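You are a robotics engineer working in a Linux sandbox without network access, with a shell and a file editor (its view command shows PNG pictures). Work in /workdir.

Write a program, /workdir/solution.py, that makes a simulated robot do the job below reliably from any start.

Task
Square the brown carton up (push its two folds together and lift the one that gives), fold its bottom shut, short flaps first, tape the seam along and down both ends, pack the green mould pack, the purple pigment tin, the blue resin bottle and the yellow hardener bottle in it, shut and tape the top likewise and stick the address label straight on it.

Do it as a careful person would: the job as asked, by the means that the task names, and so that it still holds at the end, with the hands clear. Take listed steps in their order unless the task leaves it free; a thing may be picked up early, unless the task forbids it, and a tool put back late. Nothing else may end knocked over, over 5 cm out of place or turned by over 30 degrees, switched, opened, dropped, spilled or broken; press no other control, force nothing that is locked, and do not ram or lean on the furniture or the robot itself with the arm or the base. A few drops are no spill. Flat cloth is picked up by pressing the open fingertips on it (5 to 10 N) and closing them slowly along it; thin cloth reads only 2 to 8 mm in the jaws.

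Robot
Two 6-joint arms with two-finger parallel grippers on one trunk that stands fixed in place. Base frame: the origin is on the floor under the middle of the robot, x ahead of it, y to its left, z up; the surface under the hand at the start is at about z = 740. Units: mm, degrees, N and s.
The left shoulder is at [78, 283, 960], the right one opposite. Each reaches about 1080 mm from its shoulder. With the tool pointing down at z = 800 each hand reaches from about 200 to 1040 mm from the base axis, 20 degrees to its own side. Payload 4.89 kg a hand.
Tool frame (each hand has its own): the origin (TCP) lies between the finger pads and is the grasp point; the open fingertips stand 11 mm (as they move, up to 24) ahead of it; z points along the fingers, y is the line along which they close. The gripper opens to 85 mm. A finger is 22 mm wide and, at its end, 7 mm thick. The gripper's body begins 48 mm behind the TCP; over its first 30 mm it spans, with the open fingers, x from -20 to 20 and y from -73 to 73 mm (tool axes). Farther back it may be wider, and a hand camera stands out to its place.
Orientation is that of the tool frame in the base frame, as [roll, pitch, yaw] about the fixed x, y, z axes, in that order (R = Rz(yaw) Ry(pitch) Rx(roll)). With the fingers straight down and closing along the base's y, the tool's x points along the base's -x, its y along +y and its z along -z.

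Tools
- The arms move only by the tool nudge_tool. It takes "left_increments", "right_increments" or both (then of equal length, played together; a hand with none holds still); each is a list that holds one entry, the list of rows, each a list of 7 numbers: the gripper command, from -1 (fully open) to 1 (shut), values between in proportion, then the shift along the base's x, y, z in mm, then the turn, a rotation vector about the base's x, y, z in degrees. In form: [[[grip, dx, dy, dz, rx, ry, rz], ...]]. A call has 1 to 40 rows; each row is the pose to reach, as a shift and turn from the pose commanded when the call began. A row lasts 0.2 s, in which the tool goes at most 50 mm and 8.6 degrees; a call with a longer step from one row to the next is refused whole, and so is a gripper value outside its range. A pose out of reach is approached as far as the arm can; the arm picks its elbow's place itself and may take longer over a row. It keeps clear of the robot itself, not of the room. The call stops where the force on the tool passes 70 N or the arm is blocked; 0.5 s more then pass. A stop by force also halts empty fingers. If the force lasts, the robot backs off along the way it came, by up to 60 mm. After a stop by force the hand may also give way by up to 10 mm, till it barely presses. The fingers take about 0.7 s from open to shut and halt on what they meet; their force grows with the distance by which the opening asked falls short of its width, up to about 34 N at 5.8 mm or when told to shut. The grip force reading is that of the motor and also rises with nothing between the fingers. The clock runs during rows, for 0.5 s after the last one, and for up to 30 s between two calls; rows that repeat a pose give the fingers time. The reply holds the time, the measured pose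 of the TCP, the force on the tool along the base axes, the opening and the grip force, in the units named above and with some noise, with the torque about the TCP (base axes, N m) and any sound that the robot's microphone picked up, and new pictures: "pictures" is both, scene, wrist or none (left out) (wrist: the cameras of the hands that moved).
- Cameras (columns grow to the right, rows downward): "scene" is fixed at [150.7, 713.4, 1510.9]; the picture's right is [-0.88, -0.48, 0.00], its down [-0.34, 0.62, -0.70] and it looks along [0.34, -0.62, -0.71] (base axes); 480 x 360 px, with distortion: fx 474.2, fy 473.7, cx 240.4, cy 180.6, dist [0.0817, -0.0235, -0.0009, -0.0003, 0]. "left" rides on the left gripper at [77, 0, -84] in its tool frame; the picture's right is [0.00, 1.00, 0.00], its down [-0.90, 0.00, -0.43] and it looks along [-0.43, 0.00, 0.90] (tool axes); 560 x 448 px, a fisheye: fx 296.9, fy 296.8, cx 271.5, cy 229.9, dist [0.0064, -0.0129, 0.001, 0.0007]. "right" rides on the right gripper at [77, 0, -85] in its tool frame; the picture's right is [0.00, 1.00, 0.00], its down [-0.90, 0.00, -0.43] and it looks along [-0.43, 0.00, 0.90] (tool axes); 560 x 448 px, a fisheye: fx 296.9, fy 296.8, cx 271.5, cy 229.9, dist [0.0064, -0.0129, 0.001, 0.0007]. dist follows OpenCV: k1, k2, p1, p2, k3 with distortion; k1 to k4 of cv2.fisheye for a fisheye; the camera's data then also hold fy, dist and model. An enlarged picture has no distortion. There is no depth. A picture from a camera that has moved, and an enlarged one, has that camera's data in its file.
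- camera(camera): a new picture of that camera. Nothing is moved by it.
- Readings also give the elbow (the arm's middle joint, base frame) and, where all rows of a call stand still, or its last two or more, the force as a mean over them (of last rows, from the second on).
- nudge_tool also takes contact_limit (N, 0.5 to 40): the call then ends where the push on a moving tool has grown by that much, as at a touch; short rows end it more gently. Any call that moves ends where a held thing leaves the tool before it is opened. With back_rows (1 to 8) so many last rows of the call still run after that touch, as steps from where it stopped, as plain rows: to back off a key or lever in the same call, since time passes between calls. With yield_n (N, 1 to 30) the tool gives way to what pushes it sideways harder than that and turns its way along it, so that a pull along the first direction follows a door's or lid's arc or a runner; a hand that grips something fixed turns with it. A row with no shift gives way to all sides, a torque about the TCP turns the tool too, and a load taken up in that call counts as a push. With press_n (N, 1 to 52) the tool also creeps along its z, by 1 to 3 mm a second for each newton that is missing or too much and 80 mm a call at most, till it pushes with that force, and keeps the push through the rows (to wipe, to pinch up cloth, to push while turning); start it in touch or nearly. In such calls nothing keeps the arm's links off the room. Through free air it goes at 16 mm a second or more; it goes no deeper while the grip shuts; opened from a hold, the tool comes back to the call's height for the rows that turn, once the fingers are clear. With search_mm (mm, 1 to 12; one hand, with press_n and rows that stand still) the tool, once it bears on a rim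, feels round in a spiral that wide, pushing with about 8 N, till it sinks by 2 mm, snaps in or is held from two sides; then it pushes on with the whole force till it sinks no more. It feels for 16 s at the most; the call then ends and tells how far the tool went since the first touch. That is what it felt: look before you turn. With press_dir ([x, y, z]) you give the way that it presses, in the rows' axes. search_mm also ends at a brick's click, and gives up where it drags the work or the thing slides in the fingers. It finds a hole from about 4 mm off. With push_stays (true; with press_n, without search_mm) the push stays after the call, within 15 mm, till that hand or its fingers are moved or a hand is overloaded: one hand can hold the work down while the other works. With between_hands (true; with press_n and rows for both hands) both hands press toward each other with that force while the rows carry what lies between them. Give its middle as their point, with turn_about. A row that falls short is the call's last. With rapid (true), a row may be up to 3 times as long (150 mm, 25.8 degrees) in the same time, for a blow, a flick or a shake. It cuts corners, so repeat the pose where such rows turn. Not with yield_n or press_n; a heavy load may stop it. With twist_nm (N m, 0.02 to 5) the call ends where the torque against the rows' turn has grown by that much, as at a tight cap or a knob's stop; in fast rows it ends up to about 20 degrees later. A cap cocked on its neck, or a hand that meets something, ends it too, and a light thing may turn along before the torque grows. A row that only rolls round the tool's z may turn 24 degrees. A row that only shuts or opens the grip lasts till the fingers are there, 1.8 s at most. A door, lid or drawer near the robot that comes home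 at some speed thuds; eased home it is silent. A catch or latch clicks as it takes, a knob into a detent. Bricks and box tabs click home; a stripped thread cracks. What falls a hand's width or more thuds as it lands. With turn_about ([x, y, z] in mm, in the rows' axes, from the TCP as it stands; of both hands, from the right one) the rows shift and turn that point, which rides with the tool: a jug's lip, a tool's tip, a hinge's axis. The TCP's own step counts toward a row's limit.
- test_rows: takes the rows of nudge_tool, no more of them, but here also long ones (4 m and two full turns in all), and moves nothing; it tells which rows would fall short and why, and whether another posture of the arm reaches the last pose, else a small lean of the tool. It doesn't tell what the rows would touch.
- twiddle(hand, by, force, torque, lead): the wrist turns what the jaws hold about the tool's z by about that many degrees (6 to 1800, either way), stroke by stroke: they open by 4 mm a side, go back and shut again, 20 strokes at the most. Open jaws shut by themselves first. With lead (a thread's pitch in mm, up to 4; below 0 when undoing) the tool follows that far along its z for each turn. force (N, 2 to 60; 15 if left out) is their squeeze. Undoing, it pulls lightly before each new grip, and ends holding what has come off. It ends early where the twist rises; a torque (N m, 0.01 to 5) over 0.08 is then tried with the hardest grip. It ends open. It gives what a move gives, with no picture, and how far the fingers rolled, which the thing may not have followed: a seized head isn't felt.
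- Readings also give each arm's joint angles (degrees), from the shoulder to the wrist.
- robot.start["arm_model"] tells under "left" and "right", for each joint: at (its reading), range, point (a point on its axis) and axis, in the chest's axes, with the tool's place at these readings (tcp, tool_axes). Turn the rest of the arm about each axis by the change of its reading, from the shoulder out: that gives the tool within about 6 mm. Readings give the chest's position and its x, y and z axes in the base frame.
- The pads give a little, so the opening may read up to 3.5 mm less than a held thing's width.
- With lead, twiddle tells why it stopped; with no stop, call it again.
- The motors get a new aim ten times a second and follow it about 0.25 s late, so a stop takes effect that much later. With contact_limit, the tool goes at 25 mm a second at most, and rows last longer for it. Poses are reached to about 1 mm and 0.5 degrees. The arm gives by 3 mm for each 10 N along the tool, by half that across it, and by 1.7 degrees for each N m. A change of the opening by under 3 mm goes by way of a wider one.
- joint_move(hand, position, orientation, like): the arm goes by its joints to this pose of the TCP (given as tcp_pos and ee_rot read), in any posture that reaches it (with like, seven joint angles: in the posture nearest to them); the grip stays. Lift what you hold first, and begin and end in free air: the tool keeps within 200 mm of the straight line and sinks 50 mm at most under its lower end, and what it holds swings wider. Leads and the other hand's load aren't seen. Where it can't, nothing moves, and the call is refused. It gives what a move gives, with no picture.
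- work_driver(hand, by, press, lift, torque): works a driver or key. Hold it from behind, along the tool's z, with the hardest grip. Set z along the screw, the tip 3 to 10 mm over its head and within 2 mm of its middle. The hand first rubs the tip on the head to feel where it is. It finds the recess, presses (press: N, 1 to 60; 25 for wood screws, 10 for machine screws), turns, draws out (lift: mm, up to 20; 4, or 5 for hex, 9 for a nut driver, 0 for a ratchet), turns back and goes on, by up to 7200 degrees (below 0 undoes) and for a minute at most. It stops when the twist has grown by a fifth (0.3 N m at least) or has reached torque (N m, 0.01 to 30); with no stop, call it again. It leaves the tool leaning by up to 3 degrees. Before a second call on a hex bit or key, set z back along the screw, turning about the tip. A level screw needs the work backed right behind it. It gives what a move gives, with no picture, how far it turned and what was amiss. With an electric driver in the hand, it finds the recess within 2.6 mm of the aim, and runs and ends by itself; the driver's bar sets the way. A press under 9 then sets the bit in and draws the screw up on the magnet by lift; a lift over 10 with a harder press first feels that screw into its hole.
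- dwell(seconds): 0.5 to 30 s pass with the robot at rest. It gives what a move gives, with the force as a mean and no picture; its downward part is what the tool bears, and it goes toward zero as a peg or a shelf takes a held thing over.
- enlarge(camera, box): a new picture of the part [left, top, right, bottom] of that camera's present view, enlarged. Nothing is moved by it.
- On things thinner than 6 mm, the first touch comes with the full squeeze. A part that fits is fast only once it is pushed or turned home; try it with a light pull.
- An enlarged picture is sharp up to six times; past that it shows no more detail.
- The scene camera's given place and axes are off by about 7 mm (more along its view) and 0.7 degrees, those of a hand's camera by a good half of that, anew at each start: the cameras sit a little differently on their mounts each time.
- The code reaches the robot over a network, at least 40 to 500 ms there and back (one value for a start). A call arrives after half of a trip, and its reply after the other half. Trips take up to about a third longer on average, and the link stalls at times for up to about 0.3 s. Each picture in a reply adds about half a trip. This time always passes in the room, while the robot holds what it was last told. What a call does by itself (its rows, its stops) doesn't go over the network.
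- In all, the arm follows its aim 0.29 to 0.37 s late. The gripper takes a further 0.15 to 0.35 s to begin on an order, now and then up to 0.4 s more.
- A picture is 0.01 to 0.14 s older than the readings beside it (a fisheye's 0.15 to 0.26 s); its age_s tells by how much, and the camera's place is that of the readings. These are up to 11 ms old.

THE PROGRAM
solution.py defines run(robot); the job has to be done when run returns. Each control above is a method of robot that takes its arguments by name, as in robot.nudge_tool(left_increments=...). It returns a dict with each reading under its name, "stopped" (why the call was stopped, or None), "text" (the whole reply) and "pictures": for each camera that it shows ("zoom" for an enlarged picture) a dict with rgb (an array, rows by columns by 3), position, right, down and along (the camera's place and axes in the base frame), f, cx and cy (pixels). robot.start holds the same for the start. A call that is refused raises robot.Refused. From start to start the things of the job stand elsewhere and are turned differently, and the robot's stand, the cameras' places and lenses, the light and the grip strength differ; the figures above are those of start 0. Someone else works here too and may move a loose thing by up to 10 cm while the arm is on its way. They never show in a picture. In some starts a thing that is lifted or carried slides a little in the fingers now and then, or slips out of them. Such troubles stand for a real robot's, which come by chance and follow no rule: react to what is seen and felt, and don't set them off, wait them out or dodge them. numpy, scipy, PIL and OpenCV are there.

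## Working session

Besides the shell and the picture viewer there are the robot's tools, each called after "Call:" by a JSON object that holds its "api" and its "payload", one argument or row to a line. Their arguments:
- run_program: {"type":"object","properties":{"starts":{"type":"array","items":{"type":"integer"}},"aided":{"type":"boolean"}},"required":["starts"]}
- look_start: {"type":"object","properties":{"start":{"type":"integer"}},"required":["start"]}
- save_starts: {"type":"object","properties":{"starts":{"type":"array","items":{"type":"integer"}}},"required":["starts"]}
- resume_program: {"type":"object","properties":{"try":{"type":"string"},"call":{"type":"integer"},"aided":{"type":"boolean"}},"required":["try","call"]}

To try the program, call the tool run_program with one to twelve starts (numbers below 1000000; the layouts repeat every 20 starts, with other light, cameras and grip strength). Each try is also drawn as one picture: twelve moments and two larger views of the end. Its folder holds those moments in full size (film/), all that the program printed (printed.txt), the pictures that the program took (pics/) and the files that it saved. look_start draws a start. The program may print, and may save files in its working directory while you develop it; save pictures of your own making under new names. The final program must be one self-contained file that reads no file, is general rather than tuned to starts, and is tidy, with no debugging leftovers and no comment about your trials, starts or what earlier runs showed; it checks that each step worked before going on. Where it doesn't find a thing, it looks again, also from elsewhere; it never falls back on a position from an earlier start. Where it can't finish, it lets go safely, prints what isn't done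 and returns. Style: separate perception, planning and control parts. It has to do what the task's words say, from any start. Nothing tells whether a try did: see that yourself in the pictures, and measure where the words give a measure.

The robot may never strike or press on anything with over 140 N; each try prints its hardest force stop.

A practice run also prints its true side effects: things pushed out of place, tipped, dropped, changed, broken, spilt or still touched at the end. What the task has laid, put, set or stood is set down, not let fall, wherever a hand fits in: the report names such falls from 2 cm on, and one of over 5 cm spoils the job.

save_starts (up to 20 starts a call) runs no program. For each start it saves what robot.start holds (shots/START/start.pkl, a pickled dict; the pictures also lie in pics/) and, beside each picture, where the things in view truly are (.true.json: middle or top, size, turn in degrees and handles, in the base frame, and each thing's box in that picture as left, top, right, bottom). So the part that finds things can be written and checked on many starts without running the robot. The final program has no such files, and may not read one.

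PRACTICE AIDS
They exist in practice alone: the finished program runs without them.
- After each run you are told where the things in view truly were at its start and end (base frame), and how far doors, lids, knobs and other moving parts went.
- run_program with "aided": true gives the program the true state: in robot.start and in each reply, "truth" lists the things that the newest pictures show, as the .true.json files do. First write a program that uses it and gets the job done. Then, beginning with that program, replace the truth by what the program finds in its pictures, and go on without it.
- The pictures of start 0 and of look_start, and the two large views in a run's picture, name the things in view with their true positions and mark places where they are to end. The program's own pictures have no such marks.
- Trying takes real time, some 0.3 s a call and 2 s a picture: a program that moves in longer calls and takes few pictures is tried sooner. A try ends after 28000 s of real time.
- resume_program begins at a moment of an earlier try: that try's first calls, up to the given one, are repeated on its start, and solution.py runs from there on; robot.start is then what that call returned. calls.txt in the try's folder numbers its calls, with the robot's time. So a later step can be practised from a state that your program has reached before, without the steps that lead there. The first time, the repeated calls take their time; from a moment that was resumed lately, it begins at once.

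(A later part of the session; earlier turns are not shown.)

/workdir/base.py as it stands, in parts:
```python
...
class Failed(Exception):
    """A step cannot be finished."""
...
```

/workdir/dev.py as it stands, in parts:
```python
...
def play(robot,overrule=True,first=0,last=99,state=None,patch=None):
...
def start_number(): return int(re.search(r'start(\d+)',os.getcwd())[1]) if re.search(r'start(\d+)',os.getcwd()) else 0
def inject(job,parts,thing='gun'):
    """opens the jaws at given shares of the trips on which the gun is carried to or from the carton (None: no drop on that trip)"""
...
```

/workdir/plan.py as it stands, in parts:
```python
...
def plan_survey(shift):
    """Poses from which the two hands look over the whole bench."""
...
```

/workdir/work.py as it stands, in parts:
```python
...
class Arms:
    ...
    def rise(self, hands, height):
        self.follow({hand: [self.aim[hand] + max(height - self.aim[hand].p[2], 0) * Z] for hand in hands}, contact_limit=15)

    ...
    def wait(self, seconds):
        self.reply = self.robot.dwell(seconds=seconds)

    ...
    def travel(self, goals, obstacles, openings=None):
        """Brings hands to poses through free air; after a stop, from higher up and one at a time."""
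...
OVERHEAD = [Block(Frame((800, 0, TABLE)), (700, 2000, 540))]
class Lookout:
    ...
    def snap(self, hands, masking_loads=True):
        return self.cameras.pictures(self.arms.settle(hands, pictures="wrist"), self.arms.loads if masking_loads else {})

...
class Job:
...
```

Call:
{"api": "run_program", "payload": {
  "starts": [104,109,120,122,125,127],
  "aided": true
}}

```text
start 104: the program crashed; ended at 156 s after 53 calls; force stops 0; side effects: none; picture: runs/058_start104/film.png
truly, at the start (base frame, mm): green mould pack middle [390.0, -250.0, 761.0], turned -125.0 degrees; brown carton inside top [398.0, 32.0, 808.0], turned -106.0 degrees; purple pigment tin middle [282.0, -272.0, 756.0], turned 17.0 degrees; blue resin bottle middle [349.0, -330.0, 780.0], turned 19.0 degrees; yellow hardener bottle middle [552.0, -232.0, 775.0], turned -113.0 degrees; address label middle [615.0, -259.0, 815.0], turned -101.0 degrees; carton leaflet middle [726.0, 38.0, 873.0], turned -93.0 degrees; upper cottage storey middle [435.0, -358.0, 767.0], turned -110.0 degrees; red cottage roof middle [532.0, -388.0, 771.0], turned -90.0 degrees; brown carton left top flap middle [526.0, 28.0, 748.0], turned to 0.0 degrees (shut 90.0, open 0.0); brown carton front top flap middle [522.0, -2.0, 742.0], turned to 0.0 degrees (shut 90.0, open 0.0); brown carton left wall middle [449.0, 49.0, 748.0], turned to 2.0 degrees (shut 90.0, open 0.0); lower cottage storey middle [357.0, -403.0, 763.0], turned -75.0 degrees; label feeder middle [694.0, -274.0, 808.0], turned -101.0 degrees; red tape gun middle [445.0, 231.0, 769.0], turned -4.0 degrees; brown carton left bottom flap middle [372.0, 71.0, 748.0], turned to 0.0 degrees (shut 90.0, open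 0.0)
truly, at the end (base frame, mm): green mould pack middle [490.0, -289.0, 761.0], turned -125.0 degrees; brown carton inside top [398.0, 32.0, 808.0], turned -106.0 degrees; purple pigment tin middle [282.0, -272.0, 756.0], turned 17.0 degrees; blue resin bottle middle [349.0, -330.0, 780.0], turned 19.0 degrees; yellow hardener bottle middle [581.0, -487.0, 775.0], turned -118.0 degrees; address label middle [615.0, -259.0, 815.0], turned -101.0 degrees; red cottage roof middle [532.0, -388.0, 771.0], turned -90.0 degrees; label feeder middle [694.0, -274.0, 808.0], turned -101.0 degrees; garden base middle [432.0, -588.0, 753.0], turned -90.0 degrees; upper cottage storey middle [435.0, -358.0, 767.0], turned -110.0 degrees; garden leaflet middle [726.0, -588.0, 873.0], turned -90.0 degrees; rose arch middle [455.0, -766.0, 768.0], turned -82.0 degrees; picket fence middle [505.0, -766.0, 755.0], turned -93.0 degrees; picket fence middle [552.0, -766.0, 755.0], turned -86.0 degrees; fir tree middle [279.0, -573.0, 773.0], turned -90.0 degrees; lower cottage storey middle [357.0, -403.0, 763.0], turned -75.0 degrees
truly, parts that move: brown carton left top flap turns from 90 (shut) to 0 (open) degrees: 0 at the start, 0 to 0 on the way, 0 at the end; brown carton front top flap turns from 90 (shut) to 0 (open) degrees: 0 at the start, 0 to 0 on the way, 0 at the end; brown carton left wall turns from 90 (shut) to 0 (open) degrees: 2 at the start, 2 to 2 on the way, 2 at the end; brown carton left bottom flap turns from 90 (shut) to 0 (open) degrees: 0 at the start, 0 to 0 on the way, 0 at the end; brown carton back top flap turns from 90 (shut) to 0 (open) degrees: 0 at the start, 0 to 0 on the way, 0 at the end; brown carton right top flap turns from 90 (shut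) to 0 (open) degrees: -0 at the start, -0 to -0 on the way, -0 at the end; brown carton right wall turns from 90 (shut) to 0 (open) degrees: 2 at the start, 2 to 2 on the way, 2 at the end; brown carton back wall turns from 90 (shut) to 0 (open) degrees: 178 at the start, 178 to 178 on the way, 178 at the end
Traceback (most recent call last):
  File "solution.py", line 12, in run
    def run(robot): dev.play(robot,overrule=False,last=5,patch=patch)
                    ~~~~~~~~^^^^^^^^^^^^^^^^^^^^^^^^^^^^^^^^^^^^^^^^^
  File "/workdir/dev.py", line 107, in play
    pickle.dump(dict(k=k,bench=job.bench,cameras=job.lookout.cameras,openings=job.arms.openings,job={a:v for a,v in vars(job).items() if a not in('arms','lookout','bench')}),open('state%d.pkl'%k,'wb'))
    ~~~~~~~~~~~^^^^^^^^^^^^^^^^^^^^^^^^^^^^^^^^^^^^^^^^^^^^^^^^^^^^^^^^^^^^^^^^^^^^^^^^^^^^^^^^^^^^^^^^^^^^^^^^^^^^^^^^^^^^^^^^^^^^^^^^^^^^^^^^^^^^^^^^^^^^^^^^^^^^^^^^^^^^^^^^^^^^^^^^^^^^^^^^^^^^^^^^^^
AttributeError: Can't get local object 'patch.<locals>.collect'

start 109: the program crashed; ended at 88 s after 27 calls; force stops 0; side effects: none; picture: runs/058_start109/film.png
truly, at the start (base frame, mm): brown carton middle [401.0, 133.0, 742.0], turned -125.0 degrees; green mould pack middle [342.0, -155.0, 761.0], turned 23.0 degrees; brown carton inside top [364.0, 159.0, 808.0], turned -125.0 degrees; purple pigment tin middle [227.0, -192.0, 756.0], turned -87.0 degrees; blue resin bottle middle [565.0, 61.0, 780.0], turned 60.0 degrees; yellow hardener bottle middle [471.0, -91.0, 775.0], turned -114.0 degrees; address label middle [561.0, -178.0, 815.0], turned -77.0 degrees; carton leaflet middle [744.0, 185.0, 873.0], turned -81.0 degrees; label feeder middle [639.0, -160.0, 808.0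], turned -77.0 degrees; upper cottage storey middle [435.0, -258.0, 767.0], turned -110.0 degrees; red cottage roof middle [532.0, -288.0, 771.0], turned -90.0 degrees; red tape gun middle [411.0, 333.0, 769.0], turned 0.0 degrees; lower cottage storey middle [357.0, -303.0, 763.0], turned -75.0 degrees; brown carton left top flap middle [483.0, 112.0, 748.0], turned to 0.0 degrees (shut 90.0, open 0.0); brown carton left wall middle [418.0, 158.0, 748.0], turned to 2.0 degrees (shut 90.0, open 0.0); brown carton front top flap middle [470.0, 86.0, 742.0], turned to 0.0 degrees (shut 90.0, open 0.0)
truly, at the end (base frame, mm): brown carton middle [401.0, 133.0, 742.0], turned -125.0 degrees; green mould pack middle [342.0, -155.0, 761.0], turned 23.0 degrees; brown carton inside top [364.0, 159.0, 808.0], turned -125.0 degrees; purple pigment tin middle [227.0, -192.0, 756.0], turned -87.0 degrees; blue resin bottle middle [265.0, 223.0, 780.0], turned 60.0 degrees; yellow hardener bottle middle [471.0, -91.0, 775.0], turned -114.0 degrees; address label middle [561.0, -178.0, 815.0], turned -77.0 degrees; brown carton left bottom flap middle [352.0, 203.0, 748.0], turned to 0.0 degrees (shut 90.0, open 0.0); brown carton front bottom flap middle [332.0, 181.0, 742.0], turned to 0.0 degrees (shut 90.0, open 0.0); brown carton back bottom flap middle [258.0, 74.0, 750.0], turned to 0.0 degrees (shut 90.0, open 0.0); brown carton left wall middle [418.0, 158.0, 748.0], turned to 2.0 degrees (shut 90.0, open 0.0); red tape gun middle [411.0, 333.0, 769.0], turned 0.0 degrees; brown carton back wall middle [327.0, 26.0, 750.0], turned to 178.0 degrees (shut 90.0, open 0.0); brown carton left top flap middle [483.0, 112.0, 748.0], turned to 0.0 degrees (shut 90.0, open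 0.0); brown carton front top flap middle [470.0, 86.0, 742.0], turned to 0.0 degrees (shut 90.0, open 0.0); brown carton back top flap middle [396.0, -21.0, 750.0], turned to 0.0 degrees (shut 90.0, open 0.0)
truly, parts that move: brown carton left top flap turns from 90 (shut) to 0 (open) degrees: 0 at the start, 0 to 0 on the way, 0 at the end; brown carton left wall turns from 90 (shut) to 0 (open) degrees: 2 at the start, 2 to 2 on the way, 2 at the end; brown carton front top flap turns from 90 (shut) to 0 (open) degrees: 0 at the start, 0 to 0 on the way, 0 at the end; door lever turns from 0 (shut) to 40 (open) degrees: -0 at the start, -0 to -0 on the way, -0 at the end; brown carton back top flap turns from 90 (shut) to 0 (open) degrees: 0 at the start, 0 to 0 on the way, 0 at the end; brown carton left bottom flap turns from 90 (shut) to 0 (open) degrees: 0 at the start, 0 to 0 on the way, 0 at the end; brown carton front bottom flap turns from 90 (shut) to 0 (open) degrees: 0 at the start, 0 to 0 on the way, 0 at the end; light switch rocker turns from -7 (shut) to 7 (open) degrees: 7 at the start, 7 to 7 on the way, 7 at the end
Traceback (most recent call last):
  File "solution.py", line 12, in run
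    def run(robot): dev.play(robot,overrule=False,last=5,patch=patch)
                    ~~~~~~~~^^^^^^^^^^^^^^^^^^^^^^^^^^^^^^^^^^^^^^^^^
  File "/workdir/dev.py", line 107, in play
    pickle.dump(dict(k=k,bench=job.bench,cameras=job.lookout.cameras,openings=job.arms.openings,job={a:v for a,v in vars(job).items() if a not in('arms','lookout','bench')}),open('state%d.pkl'%k,'wb'))
    ~~~~~~~~~~~^^^^^^^^^^^^^^^^^^^^^^^^^^^^^^^^^^^^^^^^^^^^^^^^^^^^^^^^^^^^^^^^^^^^^^^^^^^^^^^^^^^^^^^^^^^^^^^^^^^^^^^^^^^^^^^^^^^^^^^^^^^^^^^^^^^^^^^^^^^^^^^^^^^^^^^^^^^^^^^^^^^^^^^^^^^^^^^^^^^^^^^^^^
AttributeError: Can't get local object 'patch.<locals>.collect'

start 120: the program crashed; ended at 133 s after 55 calls; force stops 0; side effects: none; picture: runs/058_start120/film.png
truly, at the start (base frame, mm): brown carton middle [426.0, 125.0, 742.0], turned -96.0 degrees; green mould pack middle [290.0, -169.0, 761.0], turned -87.0 degrees; brown carton inside top [381.0, 129.0, 808.0], turned -96.0 degrees; purple pigment tin middle [265.0, -101.0, 756.0], turned 173.0 degrees; blue resin bottle middle [419.0, -162.0, 780.0], turned -58.0 degrees; yellow hardener bottle middle [590.0, -5.0, 775.0], turned -137.0 degrees; address label middle [568.0, -120.0, 815.0], turned -90.0 degrees; carton leaflet middle [737.0, 196.0, 873.0], turned -88.0 degrees; label feeder middle [648.0, -119.0, 808.0], turned -90.0 degrees; red tape gun middle [464.0, 329.0, 769.0], turned -2.0 degrees; red cottage roof middle [532.0, -288.0, 771.0], turned -90.0 degrees; brown carton left top flap middle [508.0, 147.0, 748.0], turned to 0.0 degrees (shut 90.0, open 0.0); upper cottage storey middle [435.0, -258.0, 767.0], turned -110.0 degrees; brown carton front top flap middle [509.0,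 117.0, 742.0], turned to 0.0 degrees (shut 90.0, open 0.0); brown carton left wall middle [429.0, 155.0, 748.0], turned to 2.0 degrees (shut 90.0, open 0.0); brown carton back top flap middle [497.0, -12.0, 750.0], turned to 0.0 degrees (shut 90.0, open 0.0)
truly, at the end (base frame, mm): brown carton middle [426.0, 125.0, 742.0], turned -96.0 degrees; green mould pack middle [290.0, -169.0, 761.0], turned -87.0 degrees; brown carton inside top [381.0, 129.0, 808.0], turned -96.0 degrees; purple pigment tin middle [524.0, -180.0, 756.0], turned 174.0 degrees; blue resin bottle middle [359.0, -222.0, 780.0], turned 31.0 degrees; yellow hardener bottle middle [608.0, -226.0, 775.0], turned -137.0 degrees; address label middle [568.0, -120.0, 815.0], turned -90.0 degrees; label feeder middle [648.0, -119.0, 808.0], turned -90.0 degrees; red cottage roof middle [532.0, -288.0, 771.0], turned -90.0 degrees; upper cottage storey middle [435.0, -258.0, 767.0], turned -110.0 degrees; brown carton right top flap middle [490.0, -42.0, 744.0], turned to -0.0 degrees (shut 90.0, open 0.0); brown carton back top flap middle [497.0, -12.0, 750.0], turned to 0.0 degrees (shut 90.0, open 0.0); garden leaflet middle [726.0, -488.0, 873.0], turned -90.0 degrees; lower cottage storey middle [357.0, -303.0, 763.0], turned -75.0 degrees; brown carton right wall middle [410.0, -34.0, 744.0], turned to 2.0 degrees (shut 90.0, open 0.0); red tape gun middle [464.0, 329.0, 769.0], turned -2.0 degrees
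truly, parts that move: brown carton left top flap turns from 90 (shut) to 0 (open) degrees: 0 at the start, 0 to 0 on the way, 0 at the end; brown carton front top flap turns from 90 (shut) to 0 (open) degrees: 0 at the start, 0 to 0 on the way, 0 at the end; brown carton left wall turns from 90 (shut) to 0 (open) degrees: 2 at the start, 2 to 2 on the way, 2 at the end; brown carton back top flap turns from 90 (shut) to 0 (open) degrees: 0 at the start, 0 to 0 on the way, 0 at the end; brown carton left bottom flap turns from 90 (shut) to 0 (open) degrees: 0 at the start, 0 to 0 on the way, 0 at the end; brown carton front bottom flap turns from 90 (shut) to 0 (open) degrees: 0 at the start, 0 to 0 on the way, 0 at the end; light switch rocker turns from -7 (shut) to 7 (open) degrees: 7 at the start, 7 to 7 on the way, 7 at the end; brown carton back wall turns from 90 (shut) to 0 (open) degrees: 178 at the start, 178 to 178 on the way, 178 at the end
Traceback (most recent call last):
  File "solution.py", line 12, in run
    def run(robot): dev.play(robot,overrule=False,last=5,patch=patch)
                    ~~~~~~~~^^^^^^^^^^^^^^^^^^^^^^^^^^^^^^^^^^^^^^^^^
  File "/workdir/dev.py", line 107, in play
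    pickle.dump(dict(k=k,bench=job.bench,cameras=job.lookout.cameras,openings=job.arms.openings,job={a:v for a,v in vars(job).items() if a not in('arms','lookout','bench')}),open('state%d.pkl'%k,'wb'))
    ~~~~~~~~~~~^^^^^^^^^^^^^^^^^^^^^^^^^^^^^^^^^^^^^^^^^^^^^^^^^^^^^^^^^^^^^^^^^^^^^^^^^^^^^^^^^^^^^^^^^^^^^^^^^^^^^^^^^^^^^^^^^^^^^^^^^^^^^^^^^^^^^^^^^^^^^^^^^^^^^^^^^^^^^^^^^^^^^^^^^^^^^^^^^^^^^^^^^^
AttributeError: Can't get local object 'patch.<locals>.collect'

start 122: the program crashed; ended at 125 s after 52 calls; force stops 0; side effects: none; picture: runs/058_start122/film.png
truly, at the start (base frame, mm): green mould pack middle [449.0, -122.0, 761.0], turned 175.0 degrees; brown carton inside top [527.0, 113.0, 808.0], turned -175.0 degrees; purple pigment tin middle [349.0, -123.0, 756.0], turned -8.0 degrees; blue resin bottle middle [663.0, -154.0, 780.0], turned 180.0 degrees; yellow hardener bottle middle [655.0, 114.0, 775.0], turned 112.0 degrees; address label middle [687.0, -88.0, 815.0], turned -90.0 degrees; red tape gun middle [541.0, 375.0, 769.0], turned 0.0 degrees; upper cottage storey middle [535.0, -208.0, 767.0], turned -110.0 degrees; lower cottage storey middle [457.0, -253.0, 763.0], turned -75.0 degrees; red cottage roof middle [632.0, -238.0, 771.0], turned -90.0 degrees; brown carton left bottom flap middle [555.0, 151.0, 748.0], turned to 0.0 degrees (shut 90.0, open 0.0); red turret top middle [382.0, -193.0, 754.0], turned -90.0 degrees; brown carton front bottom flap middle [524.0, 152.0, 742.0], turned to 0.0 degrees (shut 90.0, open 0.0); carton leaflet middle [886.0, 207.0, 873.0], turned -90.0 degrees; battery tea light middle [372.0, -273.0, 757.0], turned -90.0 degrees; brown carton left top flap middle [567.0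, -9.0, 748.0], turned to 0.0 degrees (shut 90.0, open 0.0)
truly, at the end (base frame, mm): brown carton middle [531.0, 69.0, 742.0], turned -175.0 degrees; green mould pack middle [368.0, 239.0, 761.0], turned 175.0 degrees; brown carton inside top [527.0, 113.0, 808.0], turned -175.0 degrees; purple pigment tin middle [349.0, -123.0, 756.0], turned -8.0 degrees; blue resin bottle middle [663.0, -154.0, 780.0], turned 180.0 degrees; yellow hardener bottle middle [720.0, 150.0, 775.0], turned 24.0 degrees; address label middle [687.0, -88.0, 815.0], turned -90.0 degrees; brown carton back bottom flap middle [395.0, 142.0, 750.0], turned to 0.0 degrees (shut 90.0, open 0.0); brown carton back wall middle [401.0, 58.0, 750.0], turned to 178.0 degrees (shut 90.0, open 0.0); brown carton front bottom flap middle [524.0, 152.0, 742.0], turned to 0.0 degrees (shut 90.0, open 0.0); brown carton left bottom flap middle [555.0, 151.0, 748.0], turned to 0.0 degrees (shut 90.0, open 0.0); red tape gun middle [541.0, 375.0, 769.0], turned 0.0 degrees; brown carton left wall middle [561.0, 71.0, 748.0], turned to 2.0 degrees (shut 90.0, open 0.0); brown carton back top flap middle [408.0, -25.0, 750.0], turned to 0.0 degrees (shut 90.0, open 0.0); brown carton front top flap middle [537.0, -15.0, 742.0], turned to 0.0 degrees (shut 90.0, open 0.0); brown carton left top flap middle [567.0, -9.0, 748.0], turned to 0.0 degrees (shut 90.0, open 0.0)
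truly, parts that move: brown carton left bottom flap turns from 90 (shut) to 0 (open) degrees: 0 at the start, 0 to 0 on the way, 0 at the end; brown carton front bottom flap turns from 90 (shut) to 0 (open) degrees: 0 at the start, 0 to 0 on the way, 0 at the end; brown carton left top flap turns from 90 (shut) to 0 (open) degrees: 0 at the start, 0 to 0 on the way, 0 at the end; brown carton front top flap turns from 90 (shut) to 0 (open) degrees: 0 at the start, 0 to 0 on the way, 0 at the end; brown carton back bottom flap turns from 90 (shut) to 0 (open) degrees: 0 at the start, 0 to 0 on the way, 0 at the end; light switch rocker turns from -7 (shut) to 7 (open) degrees: 7 at the start, 7 to 7 on the way, 7 at the end; brown carton left wall turns from 90 (shut) to 0 (open) degrees: 2 at the start, 2 to 2 on the way, 2 at the end; brown carton back top flap turns from 90 (shut) to 0 (open) degrees: 0 at the start, 0 to 0 on the way, 0 at the end
Traceback (most recent call last):
  File "solution.py", line 12, in run
    def run(robot): dev.play(robot,overrule=False,last=5,patch=patch)
                    ~~~~~~~~^^^^^^^^^^^^^^^^^^^^^^^^^^^^^^^^^^^^^^^^^
  File "/workdir/dev.py", line 107, in play
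    pickle.dump(dict(k=k,bench=job.bench,cameras=job.lookout.cameras,openings=job.arms.openings,job={a:v for a,v in vars(job).items() if a not in('arms','lookout','bench')}),open('state%d.pkl'%k,'wb'))
    ~~~~~~~~~~~^^^^^^^^^^^^^^^^^^^^^^^^^^^^^^^^^^^^^^^^^^^^^^^^^^^^^^^^^^^^^^^^^^^^^^^^^^^^^^^^^^^^^^^^^^^^^^^^^^^^^^^^^^^^^^^^^^^^^^^^^^^^^^^^^^^^^^^^^^^^^^^^^^^^^^^^^^^^^^^^^^^^^^^^^^^^^^^^^^^^^^^^^^
AttributeError: Can't get local object 'patch.<locals>.collect'

start 125: the program crashed; ended at 258 s after 99 calls; force stops 0; side effects: none; picture: runs/058_start125/film.png
truly, at the start (base frame, mm): brown carton middle [495.0, 154.0, 742.0], turned -84.0 degrees; green mould pack middle [448.0, -148.0, 761.0], turned -98.0 degrees; brown carton inside top [450.0, 149.0, 808.0], turned -84.0 degrees; purple pigment tin middle [358.0, -38.0, 756.0], turned 113.0 degrees; blue resin bottle middle [700.0, 83.0, 780.0], turned 147.0 degrees; yellow hardener bottle middle [586.0, -111.0, 775.0], turned 102.0 degrees; address label middle [680.0, -104.0, 815.0], turned -96.0 degrees; carton leaflet middle [870.0, 232.0, 873.0], turned -87.0 degrees; red tape gun middle [590.0, 364.0, 769.0], turned -3.0 degrees; upper cottage storey middle [535.0, -208.0, 767.0], turned -110.0 degrees; lower cottage storey middle [457.0, -253.0, 763.0], turned -75.0 degrees; red cottage roof middle [632.0, -238.0, 771.0], turned -90.0 degrees; brown carton left top flap middle [571.0, 192.0, 748.0], turned to 0.0 degrees (shut 90.0, open 0.0); red turret top middle [382.0, -193.0, 754.0], turned -90.0 degrees; brown carton front top flap middle [578.0, 163.0, 742.0], turned to 0.0 degrees (shut 90.0, open 0.0); battery tea light middle [372.0, -273.0, 757.0], turned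 -90.0 degrees
truly, at the end (base frame, mm): green mould pack middle [707.0, -6.0, 761.0], turned -98.0 degrees; brown carton inside top [450.0, 149.0, 808.0], turned -84.0 degrees; purple pigment tin middle [459.0, -137.0, 756.0], turned -67.0 degrees; blue resin bottle middle [719.0, 185.0, 780.0], turned -123.0 degrees; yellow hardener bottle middle [715.0, 109.0, 775.0], turned -86.0 degrees; address label middle [680.0, -104.0, 815.0], turned -96.0 degrees; carton leaflet middle [870.0, 232.0, 873.0], turned -87.0 degrees; upper cottage storey middle [535.0, -208.0, 767.0], turned -110.0 degrees; red turret top middle [382.0, -193.0, 754.0], turned -90.0 degrees; lower cottage storey middle [457.0, -253.0, 763.0], turned -75.0 degrees; brown carton right bottom flap middle [433.0, -14.0, 744.0], turned to -0.0 degrees (shut 90.0, open 0.0); brown carton right wall middle [512.0, -6.0, 744.0], turned to 2.0 degrees (shut 90.0, open 0.0); brown carton back bottom flap middle [426.0, 15.0, 750.0], turned to 0.0 degrees (shut 90.0, open 0.0); battery tea light middle [372.0, -273.0, 757.0], turned -90.0 degrees; brown carton back wall middle [509.0, 24.0, 750.0], turned to 178.0 degrees (shut 90.0, open 0.0); red cottage roof middle [632.0, -238.0, 771.0], turned -90.0 degrees
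truly, parts that move: brown carton left top flap turns from 90 (shut) to 0 (open) degrees: 0 at the start, 0 to 0 on the way, 0 at the end; brown carton front top flap turns from 90 (shut) to 0 (open) degrees: 0 at the start, 0 to 0 on the way, 0 at the end; brown carton left bottom flap turns from 90 (shut) to 0 (open) degrees: 0 at the start, 0 to 0 on the way, 0 at the end; brown carton left wall turns from 90 (shut) to 0 (open) degrees: 2 at the start, 2 to 2 on the way, 2 at the end; brown carton front bottom flap turns from 90 (shut) to 0 (open) degrees: 0 at the start, 0 to 0 on the way, 0 at the end; light switch rocker turns from -7 (shut) to 7 (open) degrees: 7 at the start, 7 to 7 on the way, 7 at the end; brown carton back wall turns from 90 (shut) to 0 (open) degrees: 178 at the start, 178 to 178 on the way, 178 at the end; brown carton right wall turns from 90 (shut) to 0 (open) degrees: 2 at the start, 2 to 2 on the way, 2 at the end
Traceback (most recent call last):
  File "solution.py", line 12, in run
    def run(robot): dev.play(robot,overrule=False,last=5,patch=patch)
                    ~~~~~~~~^^^^^^^^^^^^^^^^^^^^^^^^^^^^^^^^^^^^^^^^^
  File "/workdir/dev.py", line 107, in play
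    pickle.dump(dict(k=k,bench=job.bench,cameras=job.lookout.cameras,openings=job.arms.openings,job={a:v for a,v in vars(job).items() if a not in('arms','lookout','bench')}),open('state%d.pkl'%k,'wb'))
    ~~~~~~~~~~~^^^^^^^^^^^^^^^^^^^^^^^^^^^^^^^^^^^^^^^^^^^^^^^^^^^^^^^^^^^^^^^^^^^^^^^^^^^^^^^^^^^^^^^^^^^^^^^^^^^^^^^^^^^^^^^^^^^^^^^^^^^^^^^^^^^^^^^^^^^^^^^^^^^^^^^^^^^^^^^^^^^^^^^^^^^^^^^^^^^^^^^^^^
AttributeError: Can't get local object 'patch.<locals>.collect'

start 127: the program crashed; ended at 78 s after 27 calls; force stops 0; side effects: none; picture: runs/058_start127/film.png
truly, at the start (base frame, mm): brown carton middle [353.0, 7.0, 742.0], turned -76.0 degrees; green mould pack middle [411.0, -269.0, 761.0], turned -83.0 degrees; brown carton inside top [310.0, -4.0, 808.0], turned -76.0 degrees; purple pigment tin middle [237.0, -143.0, 756.0], turned 139.0 degrees; blue resin bottle middle [655.0, -331.0, 780.0], turned -73.0 degrees; yellow hardener bottle middle [512.0, -246.0, 775.0], turned 64.0 degrees; address label middle [614.0, -210.0, 815.0], turned -102.0 degrees; carton leaflet middle [727.0, 94.0, 873.0], turned -96.0 degrees; light switch rocker middle [886.0, 50.0, 1193.0], turned to 7.0 degrees (shut -7.0, open 7.0); brown carton front top flap middle [434.0, 28.0, 742.0], turned to 0.0 degrees (shut 90.0, open 0.0); brown carton left top flap middle [423.0, 56.0, 748.0], turned to 0.0 degrees (shut 90.0, open 0.0); brown carton back top flap middle [466.0, -98.0, 750.0], turned to 0.0 degrees (shut 90.0, open 0.0); garden leaflet middle [726.0, -588.0, 873.0], turned -90.0 degrees; red cottage roof middle [532.0, -388.0, 771.0], turned -90.0 degrees; brown carton right top flap middle [470.0, -128.0, 744.0], turned to -0.0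 degrees (shut 90.0, open 0.0); label feeder middle [692.0, -226.0, 808.0], turned -102.0 degrees
truly, at the end (base frame, mm): brown carton middle [353.0, 7.0, 742.0], turned -76.0 degrees; green mould pack middle [569.0, -289.0, 761.0], turned -83.0 degrees; brown carton inside top [310.0, -4.0, 808.0], turned -76.0 degrees; purple pigment tin middle [237.0, -143.0, 756.0], turned 139.0 degrees; blue resin bottle middle [655.0, -331.0, 780.0], turned -73.0 degrees; yellow hardener bottle middle [512.0, -246.0, 775.0], turned 64.0 degrees; address label middle [614.0, -210.0, 815.0], turned -102.0 degrees; label feeder middle [692.0, -226.0, 808.0], turned -102.0 degrees; red cottage roof middle [532.0, -388.0, 771.0], turned -90.0 degrees; upper cottage storey middle [435.0, -358.0, 767.0], turned -110.0 degrees; brown carton right top flap middle [470.0, -128.0, 744.0], turned to -0.0 degrees (shut 90.0, open 0.0); brown carton back top flap middle [466.0, -98.0, 750.0], turned to 0.0 degrees (shut 90.0, open 0.0); brown carton right wall middle [392.0, -148.0, 744.0], turned to 2.0 degrees (shut 90.0, open 0.0); lower cottage storey middle [357.0, -403.0, 763.0], turned -75.0 degrees; brown carton back wall middle [385.0, -119.0, 750.0], turned to 178.0 degrees (shut 90.0, open 0.0); brown carton right bottom flap middle [315.0, -167.0, 744.0], turned to -0.0 degrees (shut 90.0, open 0.0)
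truly, parts that move: light switch rocker turns from -7 (shut) to 7 (open) degrees: 7 at the start, 7 to 7 on the way, 7 at the end; brown carton front top flap turns from 90 (shut) to 0 (open) degrees: 0 at the start, 0 to 0 on the way, 0 at the end; brown carton left top flap turns from 90 (shut) to 0 (open) degrees: 0 at the start, 0 to 0 on the way, 0 at the end; brown carton back top flap turns from 90 (shut) to 0 (open) degrees: 0 at the start, 0 to 0 on the way, 0 at the end; brown carton right top flap turns from 90 (shut) to 0 (open) degrees: -0 at the start, -0 to -0 on the way, -0 at the end; brown carton right wall turns from 90 (shut) to 0 (open) degrees: 2 at the start, 2 to 2 on the way, 2 at the end; brown carton back wall turns from 90 (shut) to 0 (open) degrees: 178 at the start, 178 to 178 on the way, 178 at the end; brown carton right bottom flap turns from 90 (shut) to 0 (open) degrees: -0 at the start, -0 to -0 on the way, -0 at the end
Traceback (most recent call last):
  File "solution.py", line 12, in run
    def run(robot): dev.play(robot,overrule=False,last=5,patch=patch)
                    ~~~~~~~~^^^^^^^^^^^^^^^^^^^^^^^^^^^^^^^^^^^^^^^^^
  File "/workdir/dev.py", line 107, in play
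    pickle.dump(dict(k=k,bench=job.bench,cameras=job.lookout.cameras,openings=job.arms.openings,job={a:v for a,v in vars(job).items() if a not in('arms','lookout','bench')}),open('state%d.pkl'%k,'wb'))
    ~~~~~~~~~~~^^^^^^^^^^^^^^^^^^^^^^^^^^^^^^^^^^^^^^^^^^^^^^^^^^^^^^^^^^^^^^^^^^^^^^^^^^^^^^^^^^^^^^^^^^^^^^^^^^^^^^^^^^^^^^^^^^^^^^^^^^^^^^^^^^^^^^^^^^^^^^^^^^^^^^^^^^^^^^^^^^^^^^^^^^^^^^^^^^^^^^^^^^
AttributeError: Can't get local object 'patch.<locals>.collect'
```

```bash
cd /workdir && cat > solution.py <<'E'
import sys; sys.path.insert(0,'/workdir')
import dev
from dev import *
def collect(job):
    a=job.arms; a.wait(2); a.rise(HANDS,1130)
    for st in plan_survey(vec(0,0,0)):
        a.travel(st,OVERHEAD); job.lookout.snap(HANDS)
    raise Failed('collected')
Job.find_dropped_gun=collect
def patch(job): inject(job,{104:[],109:[],120:[.3],122:[.55],123:[.8],127:[1.0]}[start_number()])
def run(robot): dev.play(robot,overrule=False,last=5,patch=patch)
E
```

```text
(no output)
```

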